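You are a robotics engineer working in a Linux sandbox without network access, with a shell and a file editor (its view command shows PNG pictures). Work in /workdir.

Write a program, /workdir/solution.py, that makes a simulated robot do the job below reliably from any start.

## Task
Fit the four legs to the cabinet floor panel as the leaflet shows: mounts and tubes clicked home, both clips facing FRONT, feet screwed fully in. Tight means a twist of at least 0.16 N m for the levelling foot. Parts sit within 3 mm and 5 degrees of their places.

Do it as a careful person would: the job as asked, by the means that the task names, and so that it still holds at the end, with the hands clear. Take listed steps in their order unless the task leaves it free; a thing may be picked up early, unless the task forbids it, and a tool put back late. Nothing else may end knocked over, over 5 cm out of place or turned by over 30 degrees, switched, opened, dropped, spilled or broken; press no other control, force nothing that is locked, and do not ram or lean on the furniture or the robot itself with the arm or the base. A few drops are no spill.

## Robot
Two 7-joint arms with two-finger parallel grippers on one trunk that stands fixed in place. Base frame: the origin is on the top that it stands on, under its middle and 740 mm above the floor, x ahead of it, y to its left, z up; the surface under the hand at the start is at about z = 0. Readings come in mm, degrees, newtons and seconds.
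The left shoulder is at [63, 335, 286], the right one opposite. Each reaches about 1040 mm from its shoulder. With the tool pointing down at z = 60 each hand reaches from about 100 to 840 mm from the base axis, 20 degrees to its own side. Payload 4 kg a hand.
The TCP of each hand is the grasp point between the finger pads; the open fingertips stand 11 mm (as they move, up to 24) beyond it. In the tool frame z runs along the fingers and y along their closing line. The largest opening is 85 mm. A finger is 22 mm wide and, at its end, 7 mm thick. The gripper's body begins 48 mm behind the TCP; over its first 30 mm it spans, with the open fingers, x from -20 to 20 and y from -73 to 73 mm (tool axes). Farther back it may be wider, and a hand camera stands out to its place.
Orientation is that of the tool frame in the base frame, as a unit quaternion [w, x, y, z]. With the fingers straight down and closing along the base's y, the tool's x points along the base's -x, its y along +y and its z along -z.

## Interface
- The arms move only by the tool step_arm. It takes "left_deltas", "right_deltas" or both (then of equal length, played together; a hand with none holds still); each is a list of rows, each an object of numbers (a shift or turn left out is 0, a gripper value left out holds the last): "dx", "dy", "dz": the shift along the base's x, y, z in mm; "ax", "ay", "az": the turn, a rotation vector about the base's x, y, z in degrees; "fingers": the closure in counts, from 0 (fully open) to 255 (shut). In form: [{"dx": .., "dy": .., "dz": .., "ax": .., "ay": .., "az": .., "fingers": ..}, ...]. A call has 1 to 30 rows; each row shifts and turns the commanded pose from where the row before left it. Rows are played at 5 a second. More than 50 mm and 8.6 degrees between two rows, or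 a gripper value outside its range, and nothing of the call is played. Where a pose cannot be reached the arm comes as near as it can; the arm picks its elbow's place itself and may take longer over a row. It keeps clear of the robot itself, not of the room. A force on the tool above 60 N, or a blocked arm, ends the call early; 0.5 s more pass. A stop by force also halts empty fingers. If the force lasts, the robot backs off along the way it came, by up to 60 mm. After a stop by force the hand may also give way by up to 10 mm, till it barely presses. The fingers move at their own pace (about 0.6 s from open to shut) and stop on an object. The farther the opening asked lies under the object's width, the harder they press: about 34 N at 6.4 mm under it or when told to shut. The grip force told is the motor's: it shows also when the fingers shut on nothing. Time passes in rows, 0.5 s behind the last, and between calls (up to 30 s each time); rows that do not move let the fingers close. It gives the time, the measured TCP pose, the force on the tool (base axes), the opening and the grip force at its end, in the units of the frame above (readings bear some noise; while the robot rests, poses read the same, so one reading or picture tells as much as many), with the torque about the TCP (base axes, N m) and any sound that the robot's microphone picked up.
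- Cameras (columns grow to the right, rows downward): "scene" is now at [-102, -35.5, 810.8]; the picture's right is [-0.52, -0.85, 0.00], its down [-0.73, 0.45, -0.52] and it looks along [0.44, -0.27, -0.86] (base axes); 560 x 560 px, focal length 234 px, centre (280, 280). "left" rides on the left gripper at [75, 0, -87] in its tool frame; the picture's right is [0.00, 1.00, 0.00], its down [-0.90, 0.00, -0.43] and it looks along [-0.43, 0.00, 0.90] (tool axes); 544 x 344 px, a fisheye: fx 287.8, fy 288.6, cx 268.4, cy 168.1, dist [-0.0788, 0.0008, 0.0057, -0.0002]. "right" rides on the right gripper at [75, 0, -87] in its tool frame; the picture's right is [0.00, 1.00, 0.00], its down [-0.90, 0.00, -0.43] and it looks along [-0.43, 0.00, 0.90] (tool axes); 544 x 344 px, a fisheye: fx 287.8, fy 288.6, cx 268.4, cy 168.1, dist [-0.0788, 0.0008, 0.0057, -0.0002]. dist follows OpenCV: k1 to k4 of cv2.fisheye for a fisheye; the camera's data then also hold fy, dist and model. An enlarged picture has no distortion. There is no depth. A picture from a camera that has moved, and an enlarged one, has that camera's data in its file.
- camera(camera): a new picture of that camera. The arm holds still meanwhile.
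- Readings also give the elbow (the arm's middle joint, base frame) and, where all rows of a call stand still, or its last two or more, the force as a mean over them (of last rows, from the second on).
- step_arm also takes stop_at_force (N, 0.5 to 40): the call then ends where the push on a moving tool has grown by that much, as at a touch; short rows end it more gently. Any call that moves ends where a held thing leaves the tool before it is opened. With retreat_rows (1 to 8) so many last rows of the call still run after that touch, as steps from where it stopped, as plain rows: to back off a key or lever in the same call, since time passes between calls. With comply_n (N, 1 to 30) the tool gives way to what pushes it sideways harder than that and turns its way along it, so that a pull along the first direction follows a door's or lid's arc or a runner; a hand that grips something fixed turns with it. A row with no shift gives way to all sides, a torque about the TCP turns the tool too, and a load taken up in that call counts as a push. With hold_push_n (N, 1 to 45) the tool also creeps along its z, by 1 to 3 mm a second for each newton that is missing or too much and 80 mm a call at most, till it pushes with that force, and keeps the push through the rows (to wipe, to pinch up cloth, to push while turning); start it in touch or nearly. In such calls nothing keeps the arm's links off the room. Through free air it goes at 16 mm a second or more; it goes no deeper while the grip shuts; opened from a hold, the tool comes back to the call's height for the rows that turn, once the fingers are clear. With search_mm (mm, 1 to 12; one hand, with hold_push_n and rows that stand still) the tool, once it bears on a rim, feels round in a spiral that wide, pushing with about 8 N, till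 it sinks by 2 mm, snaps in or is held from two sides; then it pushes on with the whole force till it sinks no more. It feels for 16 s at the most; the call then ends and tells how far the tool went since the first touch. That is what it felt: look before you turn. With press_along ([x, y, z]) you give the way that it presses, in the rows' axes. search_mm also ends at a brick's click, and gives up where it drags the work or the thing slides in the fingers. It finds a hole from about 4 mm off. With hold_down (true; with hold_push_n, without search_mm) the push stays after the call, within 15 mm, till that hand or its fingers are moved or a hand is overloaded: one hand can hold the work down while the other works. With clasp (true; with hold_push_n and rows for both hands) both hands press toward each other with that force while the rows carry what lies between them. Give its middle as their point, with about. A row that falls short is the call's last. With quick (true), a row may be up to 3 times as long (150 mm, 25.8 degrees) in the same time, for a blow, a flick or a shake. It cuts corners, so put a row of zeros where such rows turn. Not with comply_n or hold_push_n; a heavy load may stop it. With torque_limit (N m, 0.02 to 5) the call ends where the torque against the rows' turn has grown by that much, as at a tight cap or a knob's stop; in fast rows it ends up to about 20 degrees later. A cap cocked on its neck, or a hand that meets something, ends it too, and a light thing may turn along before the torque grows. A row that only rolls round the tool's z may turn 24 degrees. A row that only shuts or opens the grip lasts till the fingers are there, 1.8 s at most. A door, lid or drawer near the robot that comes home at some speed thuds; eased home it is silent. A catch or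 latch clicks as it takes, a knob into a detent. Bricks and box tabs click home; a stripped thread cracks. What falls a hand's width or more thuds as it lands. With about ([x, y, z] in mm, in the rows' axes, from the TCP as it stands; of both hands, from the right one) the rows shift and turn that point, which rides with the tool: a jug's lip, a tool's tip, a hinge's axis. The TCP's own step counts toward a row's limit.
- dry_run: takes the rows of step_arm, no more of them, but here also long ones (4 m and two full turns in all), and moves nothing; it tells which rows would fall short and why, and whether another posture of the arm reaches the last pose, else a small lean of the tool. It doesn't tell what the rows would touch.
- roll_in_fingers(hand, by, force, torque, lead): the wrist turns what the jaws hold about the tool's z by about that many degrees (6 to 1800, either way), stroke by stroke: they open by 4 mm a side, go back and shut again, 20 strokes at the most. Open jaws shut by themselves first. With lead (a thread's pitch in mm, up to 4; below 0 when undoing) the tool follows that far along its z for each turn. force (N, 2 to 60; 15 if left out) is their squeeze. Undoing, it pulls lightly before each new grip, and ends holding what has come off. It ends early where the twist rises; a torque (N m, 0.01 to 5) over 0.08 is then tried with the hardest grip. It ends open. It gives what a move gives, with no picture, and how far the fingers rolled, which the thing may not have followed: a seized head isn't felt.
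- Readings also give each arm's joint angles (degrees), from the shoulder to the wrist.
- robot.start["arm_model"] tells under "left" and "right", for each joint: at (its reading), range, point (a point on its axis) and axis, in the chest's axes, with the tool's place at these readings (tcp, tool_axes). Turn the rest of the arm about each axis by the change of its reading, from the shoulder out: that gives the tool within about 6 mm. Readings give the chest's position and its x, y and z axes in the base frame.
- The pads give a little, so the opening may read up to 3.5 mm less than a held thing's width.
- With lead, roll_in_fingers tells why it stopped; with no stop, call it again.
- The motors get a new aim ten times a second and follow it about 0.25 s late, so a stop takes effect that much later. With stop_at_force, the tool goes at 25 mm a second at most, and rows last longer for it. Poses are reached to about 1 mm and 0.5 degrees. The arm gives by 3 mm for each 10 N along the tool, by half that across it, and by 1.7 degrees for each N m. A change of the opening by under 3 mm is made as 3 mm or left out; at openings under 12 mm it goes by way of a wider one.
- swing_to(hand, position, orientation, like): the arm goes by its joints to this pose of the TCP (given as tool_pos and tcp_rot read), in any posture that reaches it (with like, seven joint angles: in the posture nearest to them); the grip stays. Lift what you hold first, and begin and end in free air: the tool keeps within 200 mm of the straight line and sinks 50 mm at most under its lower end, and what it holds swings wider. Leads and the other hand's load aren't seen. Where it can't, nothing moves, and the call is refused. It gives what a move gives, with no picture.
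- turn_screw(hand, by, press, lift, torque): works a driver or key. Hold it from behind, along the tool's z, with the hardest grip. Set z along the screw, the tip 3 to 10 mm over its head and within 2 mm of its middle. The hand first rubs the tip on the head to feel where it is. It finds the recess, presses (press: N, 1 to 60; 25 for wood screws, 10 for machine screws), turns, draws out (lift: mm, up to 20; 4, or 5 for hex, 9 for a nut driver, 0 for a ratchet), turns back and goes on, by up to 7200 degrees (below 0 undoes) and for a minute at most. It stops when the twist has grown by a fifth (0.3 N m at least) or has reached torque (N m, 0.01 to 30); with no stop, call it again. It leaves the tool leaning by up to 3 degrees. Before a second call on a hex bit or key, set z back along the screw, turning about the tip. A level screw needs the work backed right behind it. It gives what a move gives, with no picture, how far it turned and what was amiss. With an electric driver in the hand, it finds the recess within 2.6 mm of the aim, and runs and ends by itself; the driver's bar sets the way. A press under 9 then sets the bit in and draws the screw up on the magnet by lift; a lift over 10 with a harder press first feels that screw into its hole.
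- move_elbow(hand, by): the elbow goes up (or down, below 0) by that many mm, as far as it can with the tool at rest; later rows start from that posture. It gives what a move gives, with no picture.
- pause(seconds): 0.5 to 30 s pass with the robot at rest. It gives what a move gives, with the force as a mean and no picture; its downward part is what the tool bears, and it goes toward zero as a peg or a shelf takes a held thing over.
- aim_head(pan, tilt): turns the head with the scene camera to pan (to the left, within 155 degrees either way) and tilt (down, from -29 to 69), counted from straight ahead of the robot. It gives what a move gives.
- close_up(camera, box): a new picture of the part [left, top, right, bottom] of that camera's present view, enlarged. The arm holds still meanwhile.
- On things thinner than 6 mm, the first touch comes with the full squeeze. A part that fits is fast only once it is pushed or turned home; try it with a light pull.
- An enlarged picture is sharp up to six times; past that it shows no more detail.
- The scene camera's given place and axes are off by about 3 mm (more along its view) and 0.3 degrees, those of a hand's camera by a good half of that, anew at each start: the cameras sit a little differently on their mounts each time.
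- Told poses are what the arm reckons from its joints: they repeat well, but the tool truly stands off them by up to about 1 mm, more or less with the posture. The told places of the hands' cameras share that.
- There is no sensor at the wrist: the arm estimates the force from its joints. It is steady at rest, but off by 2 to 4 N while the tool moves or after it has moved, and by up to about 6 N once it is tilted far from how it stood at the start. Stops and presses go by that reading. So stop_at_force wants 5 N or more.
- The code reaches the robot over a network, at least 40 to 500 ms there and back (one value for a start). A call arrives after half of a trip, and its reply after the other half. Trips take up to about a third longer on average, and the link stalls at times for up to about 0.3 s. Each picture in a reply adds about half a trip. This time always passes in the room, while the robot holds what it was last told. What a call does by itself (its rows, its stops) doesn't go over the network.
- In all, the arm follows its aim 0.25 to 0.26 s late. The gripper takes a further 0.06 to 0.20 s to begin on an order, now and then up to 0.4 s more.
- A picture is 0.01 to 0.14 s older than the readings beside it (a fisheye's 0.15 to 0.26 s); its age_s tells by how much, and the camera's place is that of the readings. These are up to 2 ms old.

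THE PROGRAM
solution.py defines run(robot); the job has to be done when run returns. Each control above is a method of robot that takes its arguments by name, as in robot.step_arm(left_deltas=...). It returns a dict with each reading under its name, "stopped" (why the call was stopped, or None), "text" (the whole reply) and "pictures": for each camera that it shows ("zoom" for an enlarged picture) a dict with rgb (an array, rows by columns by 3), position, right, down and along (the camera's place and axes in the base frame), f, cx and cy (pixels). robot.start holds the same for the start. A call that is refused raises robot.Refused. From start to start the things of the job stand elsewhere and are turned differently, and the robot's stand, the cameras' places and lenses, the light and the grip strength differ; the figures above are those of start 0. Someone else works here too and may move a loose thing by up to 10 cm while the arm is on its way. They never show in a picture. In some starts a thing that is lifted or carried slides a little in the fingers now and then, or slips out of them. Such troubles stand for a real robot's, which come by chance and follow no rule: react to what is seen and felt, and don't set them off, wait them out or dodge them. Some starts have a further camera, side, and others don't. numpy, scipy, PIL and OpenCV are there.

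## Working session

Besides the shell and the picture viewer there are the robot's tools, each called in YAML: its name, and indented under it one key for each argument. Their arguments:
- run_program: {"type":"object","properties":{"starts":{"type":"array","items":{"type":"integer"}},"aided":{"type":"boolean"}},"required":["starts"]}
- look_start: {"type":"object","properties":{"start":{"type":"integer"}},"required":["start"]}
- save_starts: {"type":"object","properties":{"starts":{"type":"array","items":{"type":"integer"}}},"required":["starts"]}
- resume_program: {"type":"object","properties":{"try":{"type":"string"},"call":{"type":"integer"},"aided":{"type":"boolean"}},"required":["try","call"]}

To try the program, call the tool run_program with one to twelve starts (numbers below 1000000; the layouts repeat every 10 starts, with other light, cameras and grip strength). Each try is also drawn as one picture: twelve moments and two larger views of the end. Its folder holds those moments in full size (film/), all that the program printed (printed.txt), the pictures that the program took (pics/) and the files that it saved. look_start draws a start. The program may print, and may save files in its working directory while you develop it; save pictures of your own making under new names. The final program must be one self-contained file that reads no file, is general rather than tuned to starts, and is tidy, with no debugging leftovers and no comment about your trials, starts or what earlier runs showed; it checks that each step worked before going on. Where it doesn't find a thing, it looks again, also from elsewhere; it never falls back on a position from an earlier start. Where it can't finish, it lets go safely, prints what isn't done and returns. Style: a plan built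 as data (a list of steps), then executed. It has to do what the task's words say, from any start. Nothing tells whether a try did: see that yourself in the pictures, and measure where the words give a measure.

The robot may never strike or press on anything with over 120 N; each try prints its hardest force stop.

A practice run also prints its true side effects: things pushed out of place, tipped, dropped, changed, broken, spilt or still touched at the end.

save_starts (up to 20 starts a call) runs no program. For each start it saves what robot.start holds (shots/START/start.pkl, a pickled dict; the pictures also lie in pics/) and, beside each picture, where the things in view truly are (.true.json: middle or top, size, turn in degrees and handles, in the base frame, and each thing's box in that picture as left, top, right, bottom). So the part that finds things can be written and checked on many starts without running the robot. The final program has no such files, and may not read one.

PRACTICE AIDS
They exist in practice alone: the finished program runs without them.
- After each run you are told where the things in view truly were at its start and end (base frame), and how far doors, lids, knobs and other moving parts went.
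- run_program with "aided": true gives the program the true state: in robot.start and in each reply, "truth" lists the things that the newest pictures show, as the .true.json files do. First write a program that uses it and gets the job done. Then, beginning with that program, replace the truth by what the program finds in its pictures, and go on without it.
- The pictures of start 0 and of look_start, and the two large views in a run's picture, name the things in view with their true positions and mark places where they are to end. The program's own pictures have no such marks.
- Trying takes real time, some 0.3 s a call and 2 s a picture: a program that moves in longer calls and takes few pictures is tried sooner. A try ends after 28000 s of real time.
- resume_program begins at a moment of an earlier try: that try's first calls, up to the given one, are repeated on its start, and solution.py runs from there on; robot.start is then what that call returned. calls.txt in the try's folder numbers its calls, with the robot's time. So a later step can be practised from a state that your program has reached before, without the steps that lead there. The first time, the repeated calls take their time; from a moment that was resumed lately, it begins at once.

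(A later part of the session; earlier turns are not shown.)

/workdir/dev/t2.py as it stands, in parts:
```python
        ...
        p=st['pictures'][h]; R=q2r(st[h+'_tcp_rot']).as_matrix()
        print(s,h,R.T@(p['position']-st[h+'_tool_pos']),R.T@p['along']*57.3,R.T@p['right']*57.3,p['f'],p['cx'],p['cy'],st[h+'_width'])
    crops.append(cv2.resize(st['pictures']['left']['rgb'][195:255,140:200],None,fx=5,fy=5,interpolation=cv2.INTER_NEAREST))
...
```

View /workdir/pics/m.png

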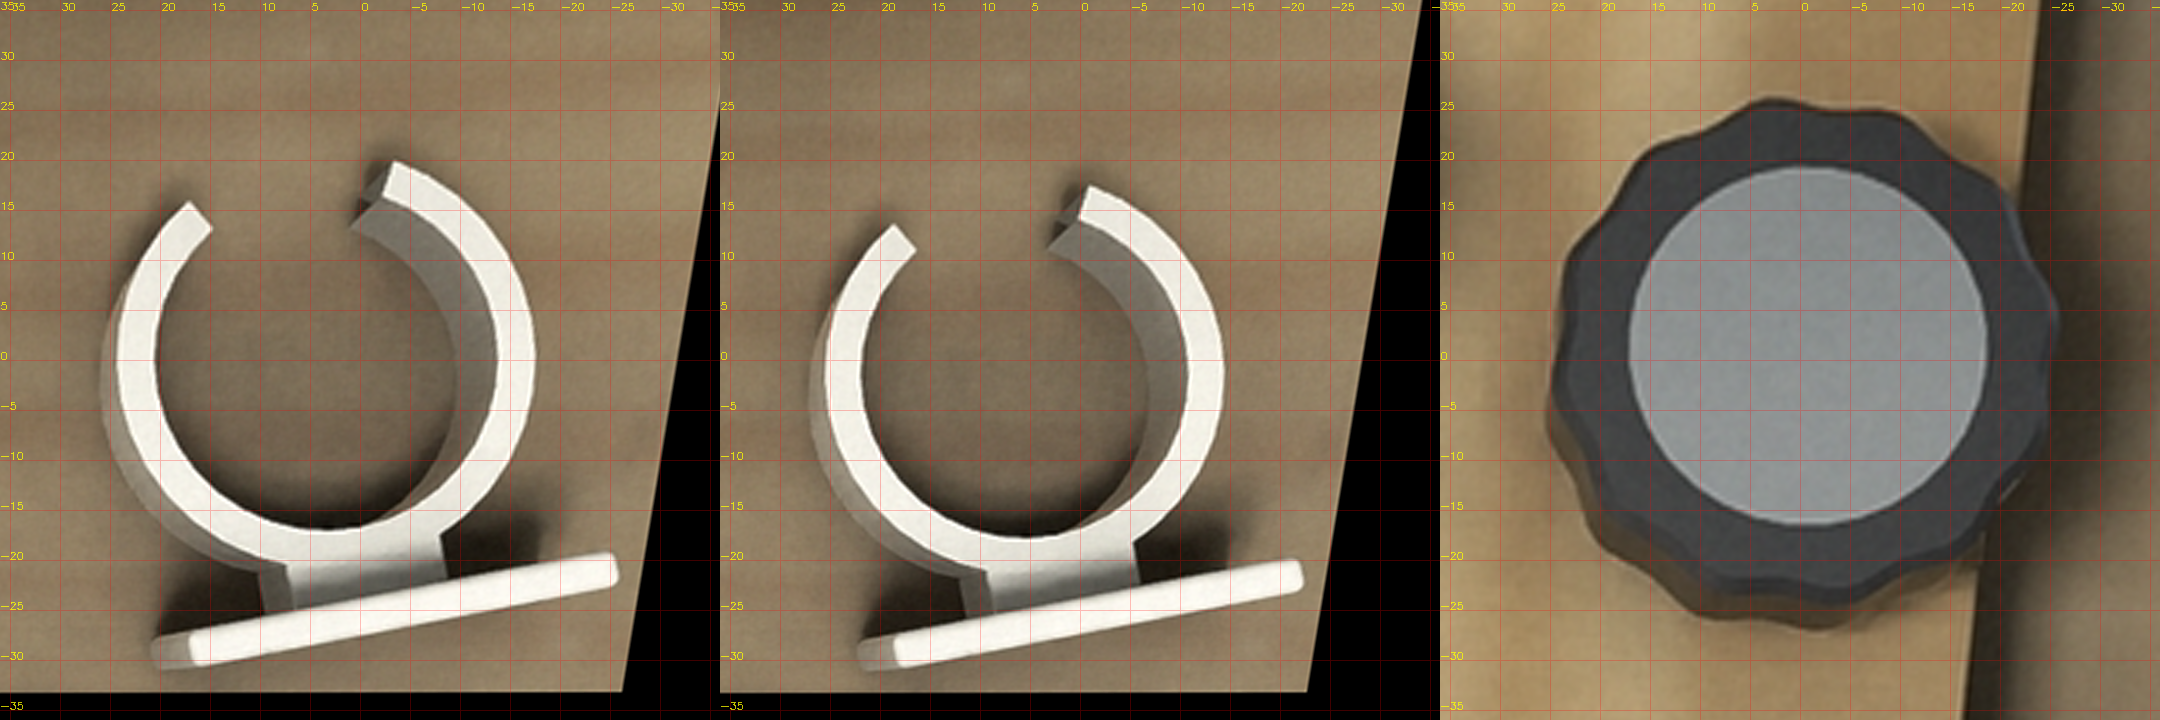

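View /workdir/pics/m0.png

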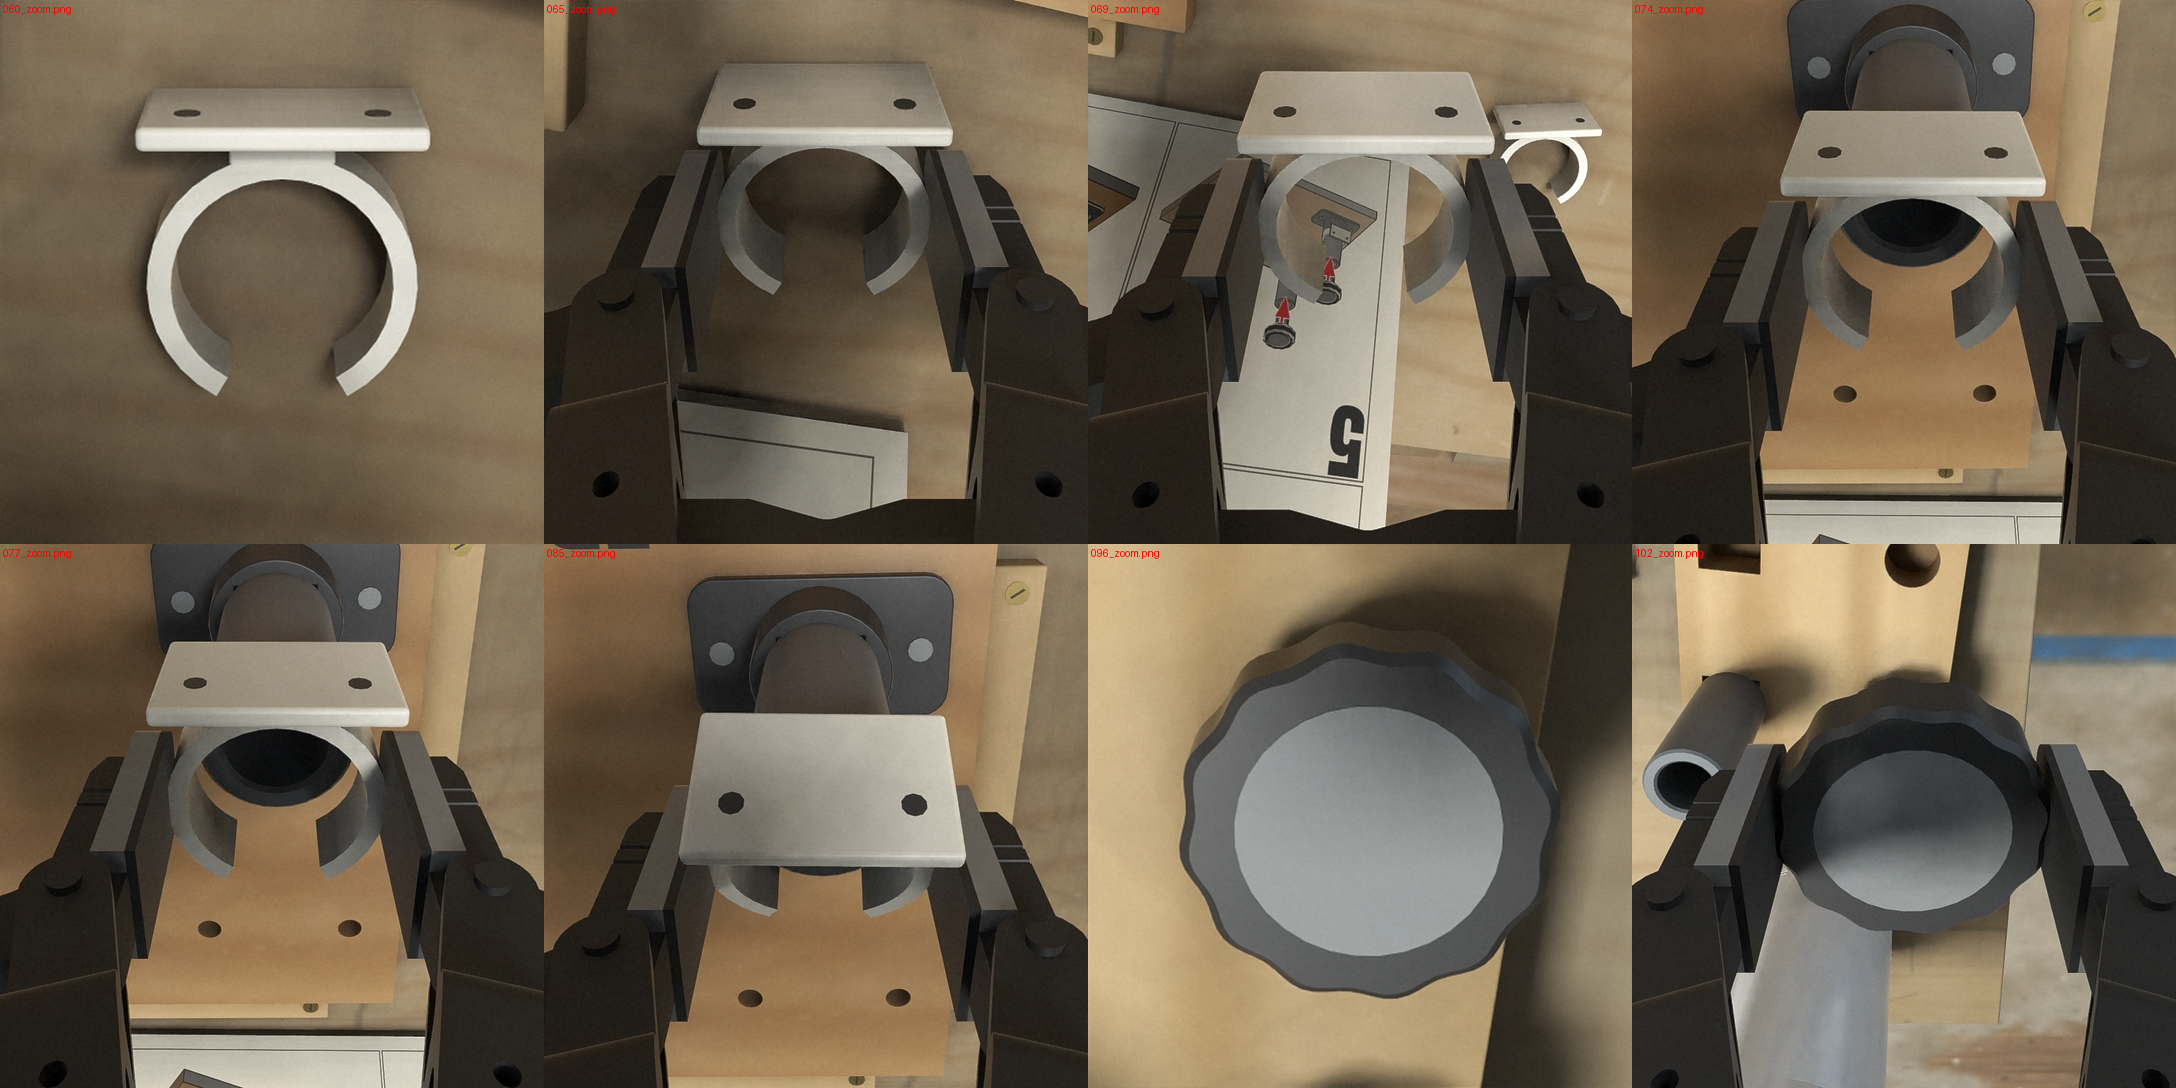

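```bash
mkdir -p /workdir/dev/src; cd /workdir/dev/src; cat > a_geom.py <<'E'
"""Fits four legs to the cabinet floor panel: mounts, tubes, two clips, feet.

Lengths are mm and angles degrees; poses are 4 x 4 matrices in the base frame.
"""
import cv2
import numpy as np
from scipy.spatial.transform import Rotation

# ---------------------------------------------------------------- geometry

UP = np.array([0.0, 0.0, 1.0])
FINGERS_DOWN = np.diag([1.0, -1.0, -1.0, 1.0])


def frame(place=(0, 0, 0), yaw=0.0, pitch=0.0, roll=0.0):
    """Pose (or stack of poses) from a place and turns about z, y and x."""
    place = np.asarray(place, float)
    x, y, z, a, b, c = np.broadcast_arrays(place[..., 0], place[..., 1], place[..., 2],
                                           np.radians(yaw), np.radians(pitch), np.radians(roll))
    ca, sa, cb, sb, cc, sc = np.cos(a), np.sin(a), np.cos(b), np.sin(b), np.cos(c), np.sin(c)
    zero = np.zeros_like(x)
    rows = [[ca * cb, ca * sb * sc - sa * cc, ca * sb * cc + sa * sc, x],
            [sa * cb, sa * sb * sc + ca * cc, sa * sb * cc - ca * sc, y],
            [-sb, cb * sc, cb * cc, z],
            [zero, zero, zero, zero + 1]]
    return np.moveaxis(np.array(rows), (0, 1), (-2, -1))


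def tool(place, yaw, tilt=0.0, roll=0.0):
    """Tool pose whose camera side heads to yaw and whose wrist leans that way by tilt."""
    return frame(place, yaw, tilt, roll) @ FINGERS_DOWN


def angles(pose):
    """Yaw, pitch and roll of a pose."""
    return np.degrees(np.stack([np.arctan2(pose[..., 1, 0], pose[..., 0, 0]),
                                np.arcsin(np.clip(-pose[..., 2, 0], -1, 1)),
                                np.arctan2(pose[..., 2, 1], pose[..., 2, 2])], -1))


def yaw_of(pose):
    return angles(pose)[..., 0]


def lean_of(pose):
    """Angle between a pose's z and the vertical."""
    return np.degrees(np.arccos(np.clip(pose[..., 2, 2], -1, 1)))


def wrap(angle, period=360.0):
    return (angle + period / 2) % period - period / 2


def inverse(pose):
    return np.linalg.inv(pose)


def apply(pose, points):
    """Points of a pose's own frame in the frame that the pose is given in."""
    points = np.asarray(points, float)
    moved = points @ np.swapaxes(pose[..., :3, :3], -1, -2)
    return moved + (pose[..., None, :3, 3] if points.ndim > 1 else pose[..., :3, 3])


def shifted(pose, by):
    return frame(by) @ pose


def raised(pose, height):
    return shifted(pose, (0, 0, height))


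def nudge(step):
    """Pose from a shift and a rotation vector."""
    pose = frame(step[:3])
    pose[:3, :3] = Rotation.from_rotvec(step[3:], degrees=True).as_matrix()
    return pose


def difference(start, end):
    """Shift and rotation vector, along the base axes, that lead from one pose to another."""
    turn = Rotation.from_matrix(end[..., :3, :3] @ np.swapaxes(start[..., :3, :3], -1, -2))
    return np.concatenate([end[..., :3, 3] - start[..., :3, 3], turn.as_rotvec(degrees=True)], -1)


def apart(a, b):
    """Level distance between two poses."""
    return np.linalg.norm(a[..., :2, 3] - b[..., :2, 3], axis=-1)


def unit(vectors):
    return vectors / np.maximum(np.linalg.norm(vectors, axis=-1, keepdims=True), 1e-9)


def arc(radius, centre=(0, 0), start=0.0, end=360.0, pieces=None):
    pieces = pieces or max(3, int(abs(end - start) / 360 * max(16, 3.2 * radius)))
    turn = np.radians(np.linspace(start, end, pieces + 1))
    return np.c_[np.cos(turn), np.sin(turn)] * radius + centre


def rectangle(x0, x1, y0, y1, corner=0.0):
    """Closed anticlockwise outline."""
    corners = [(x1 - corner, y1 - corner), (x0 + corner, y1 - corner),
               (x0 + corner, y0 + corner), (x1 - corner, y0 + corner)]
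    if corner:
        corners = np.vstack([arc(corner, c, 90 * k, 90 * k + 90, 5) for k, c in enumerate(corners)])
    return np.vstack([corners, corners[:1]])


E
cat > b_models.py <<'E'
# ---------------------------------------------------------------- shapes of the things

GREY, WARM, BLUE = range(3)  # picture channels: brightness, wood against grey, white against wood


class Shape:
    """A thing as the camera knows it: convex solids, which hide, and edges, which show.

    An edge counts where it lies on the outline of the whole; a mark counts wherever its face is
    seen. `sign` tells whether the outer side is the brighter one (0: either).
    """

    def __init__(self, channel=WARM, sign=1, spacing=2.0):
        self.channel, self.sign, self.spacing = channel, sign, spacing
        self.solids, self.cones, self.corners = [], [], np.zeros((0, 3))
        self.table = np.zeros((0, 16))

    def line(self, start, end, face, side, mark=False, channel=None, sign=None, weight=1.0):
        start, along = np.asarray(start, float), np.subtract(end, start)
        count = max(1, round(np.linalg.norm(along) / self.spacing))
        rest = np.r_[unit(along), face, side, mark, self.channel if channel is None else channel,
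                     self.sign if sign is None else sign, weight]
        points = start + np.outer((np.arange(count) + 0.5) / count, along)
        self.table = np.vstack([self.table, np.c_[points, np.tile(rest, (count, 1))]])

    def rim(self, outline, z, up=1, **kind):
        """Edges round a level face; the outer side lies to the right of the outline's run."""
        for a, b in zip(outline[:-1], outline[1:]):
            side = unit(np.array([b[1] - a[1], a[0] - b[0], 0.0]))
            self.line(np.r_[a, z], np.r_[b, z], up * UP, side, **kind)

    def solid(self, outline, z0, z1, inset=0.3):
        run = np.diff(outline, axis=0)
        sides = unit(np.c_[run[:, 1], -run[:, 0], np.zeros(len(run))])
        planes = np.c_[sides, np.sum(sides[:, :2] * outline[:-1], 1)]
        planes = np.vstack([planes, [0, 0, 1, z1], [0, 0, -1, -z0]])
        self.solids.append(planes - [0, 0, 0, inset])
        self.corners = np.vstack([self.corners] + [np.c_[outline, np.full(len(outline), z)] for z in (z0, z1)])
        return sides

    def prism(self, outline, z0, z1, top=True):
        sides = self.solid(outline, z0, z1)
        self.rim(outline, z0, -1)
        if top:
            self.rim(outline, z1)
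        if len(sides) == 4:
            for corner, before, after in zip(outline, np.roll(sides, 1, 0), sides):
                self.line(np.r_[corner, z0], np.r_[corner, z1], before, after)

    def cylinder(self, radius, z0, z1, centre=(0, 0), weight=1.0, top=True):
        self.solid(arc(radius, centre, pieces=20), z0, z1, 0.2)
        self.cones.append((centre, radius, z0, z1, weight))
        self.rim(arc(radius, centre), z0, -1, weight=weight)
        if top:
            self.rim(arc(radius, centre), z1, weight=weight)

    def hides(self, eye, points, beyond=False):
        """Which lines of sight run through a solid, ahead of their points or (beyond) anywhere."""
        hidden = np.zeros(len(points), bool)
        for planes in self.solids:
            rate = (points - eye) @ planes[:, :3].T
            reach = (planes[:, 3] - planes[:, :3] @ eye) / np.where(abs(rate) < 1e-9, 1e-9, rate)
            enter = np.where(rate < -1e-9, reach, 0).max(1)
            leave = np.where(rate > -1e-9, reach, np.where(beyond, 9.0, 1.0)[..., None]).min(1)
            hidden |= enter < leave
        return hidden

    def edges(self, eye):
        """Edge points seen from the eye: rows of point, tangent, outward, channel, sign, weight."""
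        table = self.table
        sight = unit(eye - table[:, :3])
        face, side = np.sum(sight * table[:, 6:9], 1), np.sum(sight * table[:, 9:12], 1)
        mark = table[:, 12] > 0
        outward = table[:, 9:12] + table[:, 6:9] * ~mark[:, None]
        rows = np.c_[table[:, :6], outward, table[:, 13:], mark][np.where(mark, face > 0.15, face * side < 0)]
        for centre, radius, z0, z1, weight in self.cones:
            off = eye[:2] - centre
            if np.hypot(*off) > 1.3 * radius:
                heights = np.arange(z0 + self.spacing / 2, z1, self.spacing)
                for way in (-1, 1):
                    turn = np.arctan2(off[1], off[0]) + way * np.arccos(radius / np.hypot(*off))
                    out = np.array([np.cos(turn), np.sin(turn), 0])
                    points = np.r_[centre, 0] + radius * out + np.outer(heights, UP)
                    rest = np.r_[UP, out, self.channel, self.sign, weight, 0]
                    rows = np.vstack([rows, np.c_[points, np.tile(rest, (len(points), 1))]])
        return rows[~self.hides(eye, rows[:, :3], rows[:, 12] == 0), :12]


def mount_shape():
    """Origin under the middle of the plate, x along the plate."""
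    shape = Shape()
    shape.prism(rectangle(-42, 42, -24, 24, 9), 0, 5)
    shape.cylinder(20.6, 5, 29, top=False)
    shape.rim(arc(20.6), 29, mark=True, channel=GREY, sign=0, weight=0.5)
    shape.rim(rectangle(-12.5, 12.5, -12.5, 12.5), 29, mark=True, channel=GREY, sign=1)
    for x in (-32, 32):
        shape.cylinder(4.8, -11, 0, (x, 0), top=False)
        shape.rim(arc(4.1, (x, 0)), 5.4, mark=True, channel=GREY, sign=-1)
    return shape


def tube_shape(spigot=True):
    """Origin under the spigot, x square to one of its sides."""
    shape = Shape()
    shape.cylinder(17, 20, 89)
    shape.rim(arc(11.1), 90, mark=True, channel=GREY, sign=1, weight=2.0)
    shape.rim(arc(15.9), 90, mark=True, channel=GREY, sign=0, weight=0.5)
    if spigot:
        shape.prism(rectangle(-11.7, 11.7, -11.7, 11.7), 0.5, 20, top=False)
    return shape


def clip_shape():
    """Origin under the middle of the ring, the plate toward -x."""
    shape = Shape(BLUE, -1)
    for start in range(30, 330, 30):
        piece = np.vstack([arc(21, (0, 0), start - 2, start + 32, 2), arc(17.6, (0, 0), start + 32, start - 2, 1)])
        shape.solid(np.vstack([piece, piece[:1]]), 0, 18)
    shape.solid(rectangle(-24.5, -19, -8, 8), 0, 18)
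    plate = rectangle(-27.4, -24.2, -21, 21)
    shape.prism(plate, 0, 28)
    ring = np.vstack([arc(21, (0, 0), 203, 330), arc(17.2, (0, 0), 330, 30), arc(21, (0, 0), 30, 157)])
    shape.rim(ring, 18, mark=True)
    shape.rim(ring, 0, -1, mark=True)
    return shape


def foot_shape():
    """Origin under the stem."""
    shape = Shape()
    shape.cylinder(10, 0, 22, weight=0.3, top=False)
    shape.cylinder(17, 22, 32, weight=0.3, top=False)
    shape.cylinder(25.1, 33, 42.5, weight=0.3)
    shape.rim(arc(17.9), 44.4, mark=True, channel=GREY, sign=-1, weight=2.0)
    return shape


def holes_shape(centres):
    shape = Shape(GREY, 1)
    for centre in centres:
        shape.rim(arc(5.2, centre), 0, mark=True)
    return shape


def finger_shape(width):
    """The gripper at an opening, in the tool's frame."""
    shape = Shape()
    for y0, y1, x, z0, z1 in ((0, 8, 11.5, -18, tip_reach(width) + 0.5), (5, 16, 9, -12, 14),
                              (3, 32, 19, -60, -10), (-width, 0, 30, -100, -48)):
        shape.solid(rectangle(-x, x, width / 2 + y0, width / 2 + y1), z0, z1, -0.5)
        shape.solid(rectangle(-x, x, -width / 2 - y1, -width / 2 - y0), z0, z1, -0.5)
    return shape


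def tip_reach(width):
    """How far the fingertips stand beyond the TCP."""
    return np.sqrt(57.15 ** 2 - (width / 2 - 5.2) ** 2) - 32.3


E
cat > c_vision.py <<'E'
# ---------------------------------------------------------------- seeing

class View:
    """A picture with its camera's pose; `blockers` are (shape, pose) pairs that may hide things."""

    def __init__(self, picture, correction=None, blockers=()):
        self.picture, self.blockers = picture, list(blockers)
        self.told = camera_pose(picture)
        self.pose = self.told if correction is None else self.told @ correction
        red, green, blue = cv2.split(cv2.GaussianBlur(picture["rgb"].astype(np.float32), (0, 0), 0.6))
        self.channels = [np.log((red + 2 * green + blue) / 4 + 10),
                         np.log(np.maximum(red - 0.55 * blue, 0) + 10), np.log(blue + 15)]
        self.size = np.array(red.shape[::-1])

    @property
    def eye(self):
        return self.pose[:3, 3]

    def project(self, points):
        return project(self.picture, self.pose, points)

    def scale(self, point):
        """Pixels a mm at a point."""
        return self.picture["f"] / np.linalg.norm(point - self.eye)

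    def shows(self, points, border=2):
        pixels = self.project(points)
        shown = np.all((pixels > border) & (pixels < self.size - 1 - border), -1)
        for shape, pose in self.blockers:
            back = inverse(pose)
            shown &= ~shape.hides(apply(back, self.eye), apply(back, points))
        return shown

    def edges(self, shape, pose):
        """The shape's edge rows that the picture shows, their pixels and their outward normals."""
        rows = shape.edges(apply(inverse(pose), self.eye))
        rows = rows[self.shows(apply(pose, rows[:, :3]))]
        pixels, ahead, outside = (self.project(apply(pose, rows[:, :3] + 0.1 * step))
                                  for step in (0, rows[:, 3:6], rows[:, 6:9]))
        normals = unit(ahead - pixels) @ [[0, 1], [-1, 0]]
        return rows, pixels, normals * np.sign(np.sum(normals * (outside - pixels), 1))[:, None]

    def steps(self, rows, pixels, normals, reach, scale, count=3):
        """The strongest steps in brightness across each edge: their offsets and strengths."""
        blur = max(0.8, 0.12 * scale)
        pitch = blur / 2
        offsets = np.arange(-int(reach / pitch) - 6, int(reach / pitch) + 7) * pitch
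        profiles = np.zeros((len(rows), len(offsets)), np.float32)
        for along in np.linspace(-0.6, 0.6, 5) * scale:
            at = (pixels + along * normals @ [[0, 1], [-1, 0]])[:, None] + offsets[:, None] * normals[:, None]
            for channel in np.unique(rows[:, 9]).astype(int):
                own = rows[:, 9] == channel
                profiles[own] += cv2.remap(self.channels[channel], at[own].astype(np.float32), None,
                                           cv2.INTER_LINEAR, borderMode=cv2.BORDER_REPLICATE) / 5
        taps = np.arange(-5, 6) * np.exp(-np.arange(-5, 6) ** 2 / 8)
        rise = cv2.filter2D(profiles, -1, (taps / taps[6:].sum())[None].astype(np.float32))[:, 5:-5]
        rise = np.where(rows[:, 10:11] == 0, abs(rise), rise * rows[:, 10:11])
        before, middle, after = rise[:, :-2], rise[:, 1:-1], rise[:, 2:]
        peaks = np.where((middle > before) & (middle >= after), middle, 0)
        places = offsets[6:-6] + pitch * (after - before) / np.maximum(4 * middle - 2 * before - 2 * after, 1e-6)
        best = np.argsort(-peaks, 1)[:, :count]
        peaks = np.take_along_axis(peaks, best, 1)
        strength = np.clip((peaks - 0.03) / 0.09, 0, 1) * np.sqrt(np.clip(peaks / (peaks[:, :1] + 1e-6), 0, 1))
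        return np.where(peaks > 0, np.take_along_axis(places, best, 1), 0), strength


def camera_pose(picture):
    pose = frame(picture["position"])
    axes = np.c_[picture["right"], picture["down"], picture["along"]]
    pose[:3, :3] = Rotation.from_matrix(axes).as_matrix()
    return pose


def project(lens, pose, points):
    """Pixels (column, row) of points for a camera at a pose."""
    x, y, z = np.moveaxis((points - pose[:3, 3]) @ pose[:3, :3], -1, 0)
    if lens.get("model") == "fisheye":
        off = np.maximum(np.hypot(x, y), 1e-9)
        angle = np.minimum(np.arctan2(off, z), 1.5)
        gain = angle * (1 + sum(k * angle ** (2 * n + 2) for n, k in enumerate(lens["dist"]))) / off
    else:
        gain = 1 / np.maximum(z, 1e-3)
    return np.stack([lens["cx"] - 0.5 + lens["f"] * x * gain,
                     lens["cy"] - 0.5 + lens.get("fy", lens["f"]) * y * gain], -1)


def match(rates, offsets, strength, weights, spread, sofar, reach, fine):
    """Robust linear fit of edge offsets (mm): the step, and how well each edge then agrees."""
    step, prior = np.zeros(len(spread)), np.diag(1 / np.square(spread))
    for width in np.geomspace(max(reach / 2, fine), fine, 8):
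        miss = offsets - (rates @ step)[:, None]
        belief = strength * np.exp(-0.5 * (miss / width) ** 2)
        belief *= (weights / (belief.sum(1) + 0.15) / (3 * width) ** 2)[:, None]
        step = np.linalg.solve(rates.T * belief.sum(1) @ rates + prior,
                               rates.T @ np.sum(belief * offsets, 1) - prior @ sofar)
    miss = offsets - (rates @ step)[:, None]
    return step, np.max(strength * np.exp(-0.5 * (miss / (2 * fine)) ** 4), 1)


def fit(view, shape, guess, spread, reach=2.5, axes=None):
    """Lays a shape's edges on those of the picture.

    `spread` tells how far the pose may be off along and about `axes` (the base's if None).
    Returns the pose, the share of its edges found, and their number.
    """
    axes = frame(guess[:3, 3]) if axes is None else axes
    local, total = inverse(axes) @ guess, np.zeros(6)
    pose, score, rows = guess, 0.0, ()
    scale = view.scale(apply(guess, shape.table[:, :3].mean(0)))
    fine = max(0.25, 0.5 / scale)
    for share in (1.0, 0.6, 0.4):
        span = max(reach * share, 4 * fine)
        rows, pixels, normals = view.edges(shape, pose)
        if len(rows) < 10:
            return pose, 0.0, len(rows)
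        offsets, strength = view.steps(rows, pixels, normals, span * scale, scale)
        moved = [view.project(apply(axes @ nudge(total + 0.1 * e) @ local, rows[:, :3])) for e in np.eye(6)]
        rates = np.sum((np.array(moved) - pixels) * normals, -1).T / (0.1 * scale)
        step, agree = match(rates, offsets / scale, strength, rows[:, 11], spread, total, span, fine)
        total = total + step
        pose, score = axes @ nudge(total) @ local, np.average(agree, weights=rows[:, 11])
    return pose, score, len(rows)


class Slopes:
    """Directions of a picture's edges, coarse enough to search on a grid of `step` mm."""

    def __init__(self, view, scale, step):
        self.view, self.zoom = view, min(1.0, 3.0 / (step * scale))
        self.fields = []
        for channel in view.channels:
            small = cv2.resize(channel, None, fx=self.zoom, fy=self.zoom, interpolation=cv2.INTER_AREA)
            slope = np.dstack([cv2.Sobel(small, -1, 1, 0), cv2.Sobel(small, -1, 0, 1)]) / 4
            slope /= np.sqrt(np.sum(slope ** 2, 2, keepdims=True) + 0.1 ** 2)
            self.fields.append(cv2.GaussianBlur(slope, (0, 0), 0.3 * step * scale * self.zoom))

    def score(self, shape, pose, shifts, least):
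        """How well the shape's edges lie on the picture's, for each level shift of the pose."""
        rows, pixels, normals = self.view.edges(shape, pose)
        if len(rows) < least:
            return np.zeros(len(shifts))
        thin = slice(None, None, max(1, len(rows) // 70))
        rows, pixels, normals = rows[thin], pixels[thin], normals[thin]
        points = apply(pose, rows[:, :3])
        rates = np.stack([self.view.project(points + e) - pixels for e in np.eye(3)[:2]], 1)
        at = (((pixels[:, None] + shifts @ rates) + 0.5) * self.zoom - 0.5).astype(np.float32)
        total = np.zeros(len(shifts))
        for channel in np.unique(rows[:, 9]).astype(int):
            own = rows[:, 9] == channel
            slope = cv2.remap(self.fields[channel], at[own], None, cv2.INTER_LINEAR)
            along = slope[..., 0] * normals[own, :1] + slope[..., 1] * normals[own, 1:]
            sign = rows[own, 10:11]
            total += rows[own, 11] @ np.where(sign == 0, abs(along), np.maximum(along * sign, -0.1))
        return total / rows[:, 11].sum()


def grid(half, step):
    line = np.arange(-int(half / step), int(half / step) + 1) * step
    return np.stack(np.meshgrid(line, line), -1).reshape(-1, 2).astype(float)


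def search(view, shape, poses, half, step=2.0, keep=3, least=25):
    """The likeliest of the poses, each shifted by up to `half` over the table, best first."""
    slopes = Slopes(view, view.scale(poses[0][:3, 3]), step)
    cell = min(half, 24.0)
    shifts, found = grid(cell, step), []
    for centre in grid(half + cell - 1, 2 * cell):
        for pose in poses:
            pose = shifted(pose, np.r_[centre, 0])
            scores = slopes.score(shape, pose, shifts, least)
            found.append((scores.max(), shifted(pose, np.r_[shifts[scores.argmax()], 0])))
    return [pose for _, pose in sorted(found, key=lambda item: -item[0])[:keep]]


E
cat > /workdir/dev/lib.py <<'E'
import glob,sys,json,time,os
import numpy as np, cv2
np.set_printoptions(suppress=True,precision=2,linewidth=200)
for f in sorted(glob.glob('/workdir/dev/src/[a-y]_*.py')):
    exec(compile(open(f).read(),f,'exec'))
def load(path):
    path=path.replace('.png','').replace('.json','')
    p=json.load(open(path+'.json'))
    for k in ('position','right','down','along'): p[k]=np.array(p[k])
    p['rgb']=cv2.imread(path+'.png')[:,:,::-1].copy()
    return p
def overlay(view,items,size=540,crop=True,gamma=0.7,text=''):
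    im=(255*(view.picture['rgb']/255.)**gamma).astype(np.uint8)
    E=[view.edges(s,p) for s,p in items]
    allp=np.vstack([e[1] for e in E]+[np.zeros((0,2))])
    if crop and len(allp)>3:
        c=(allp.max(0)+allp.min(0))/2; h=(allp.max(0)-allp.min(0)).max()*0.6
    else: c=view.size/2; h=view.size.max()/2
    k=size/(2*h); M=np.array([[k,0,size/2-k*c[0]],[0,k,size/2-k*c[1]]])
    out=cv2.warpAffine(im,M,(size,size),flags=cv2.INTER_CUBIC)
    for (rows,px,n) in E:
        for r,p in zip(rows,px):
            q=M@np.r_[p,1]
            cv2.circle(out,(int(q[0]*16),int(q[1]*16)),18,[(0,255,0),(255,0,0),(0,128,255)][int(r[9])],-1,cv2.LINE_AA,4)
    cv2.putText(out,text,(3,14),0,0.45,(255,255,0),1,cv2.LINE_AA)
    return out
def sheet(name,ims,cols=4):
    h=max(i.shape[0] for i in ims); w=max(i.shape[1] for i in ims)
    W=np.zeros((h*((len(ims)+cols-1)//cols),w*cols,3),np.uint8)
    for k,i in enumerate(ims): W[h*(k//cols):h*(k//cols)+i.shape[0],w*(k%cols):w*(k%cols)+i.shape[1]]=i
    cv2.imwrite('/workdir/pics/'+name+'.png',W[:,:,::-1])
def show(T): return np.r_[T[:3,3],angles(T)]
E
cd ..; cat > t4.py <<'E'
exec(open('/workdir/dev/lib.py').read())
M,Tb,C,F=mount_shape(),tube_shape(False),clip_shape(),foot_shape()
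d='/workdir/runs/003_start2/pics/'; d6='/workdir/runs/006_start2/pics/'
H=holes_shape([(x,y) for x in (-75,85) for y in (-127,-63,63,127)])
ims=[]
for f,S,g,yaws in [(d+'007_zoom',M,frame((262,178,19)),range(0,180,6)),(d+'011_zoom',M,frame((376,174,19)),range(0,180,6)),(d+'004_zoom',M,frame((376,174,19)),range(0,180,6)),
  (d+'014_zoom',C,frame((478,140,0)),range(0,360,8)),(d6+'060_zoom',C,frame((478,140,0)),range(0,360,8)),(d+'026_zoom',Tb,frame((377,-316,10)),[0]),(d+'026_zoom',F,frame((368,-396,8)),[0]),(d+'003_zoom',H,frame((370,-80,19)),range(-6,7,1))]:
    v=View(load(f)); t=time.time()
    c=search(v,S,[g@frame(yaw=y) for y in yaws],16)
    t1=time.time()
    p,s,n=fit(v,S,c[0],[5,5,.01,.01,.01,10 if len(yaws)>1 else .01])
    print(f[-22:],show(c[0]),show(p),round(s,2),n,round(t1-t,2),round(time.time()-t1,2))
    ims.append(overlay(v,[(S,p)],text='%.2f'%s))
sheet('m',ims)
E
python3 t4.py
```

```text
3_start2/pics/007_zoom [262. 180.  19.   0.  -0.   0.] [261.89 179.14  19.    -2.05   0.     0.  ] 0.93 259 0.1 0.01
3_start2/pics/011_zoom [376. 174.  19.   0.  -0.   0.] [375.23 174.26  19.    -2.33   0.    -0.  ] 0.79 240 0.06 0.01
3_start2/pics/004_zoom [380. 172.  19.   0.  -0.   0.] [379.71 171.58  19.    -1.5    0.     0.  ] 0.72 245 0.09 0.01
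3_start2/pics/014_zoom [478. 142.   0.   8.  -0.   0.] [478.07 142.37   0.    10.92  -0.     0.  ] 0.94 160 0.09 0.01
6_start2/pics/060_zoom [478. 142.   0.   8.  -0.   0.] [477.5  141.76  -0.    11.05  -0.    -0.  ] 0.93 160 0.07 0.01
3_start2/pics/026_zoom [ 377. -318.   10.    0.   -0.    0.] [ 377.35 -318.16   10.      0.     -0.     -0.  ] 0.67 207 0.02 0.01
3_start2/pics/026_zoom [ 370. -396.    8.    0.   -0.    0.] [ 369.42 -396.84    8.     -0.     -0.     -0.  ] 0.93 147 0.02 0.01
3_start2/pics/003_zoom [376. -82.  19.   0.  -0.   0.] [375.57 -81.76  19.     0.28  -0.    -0.  ] 0.98 128 0.05 0.01
```

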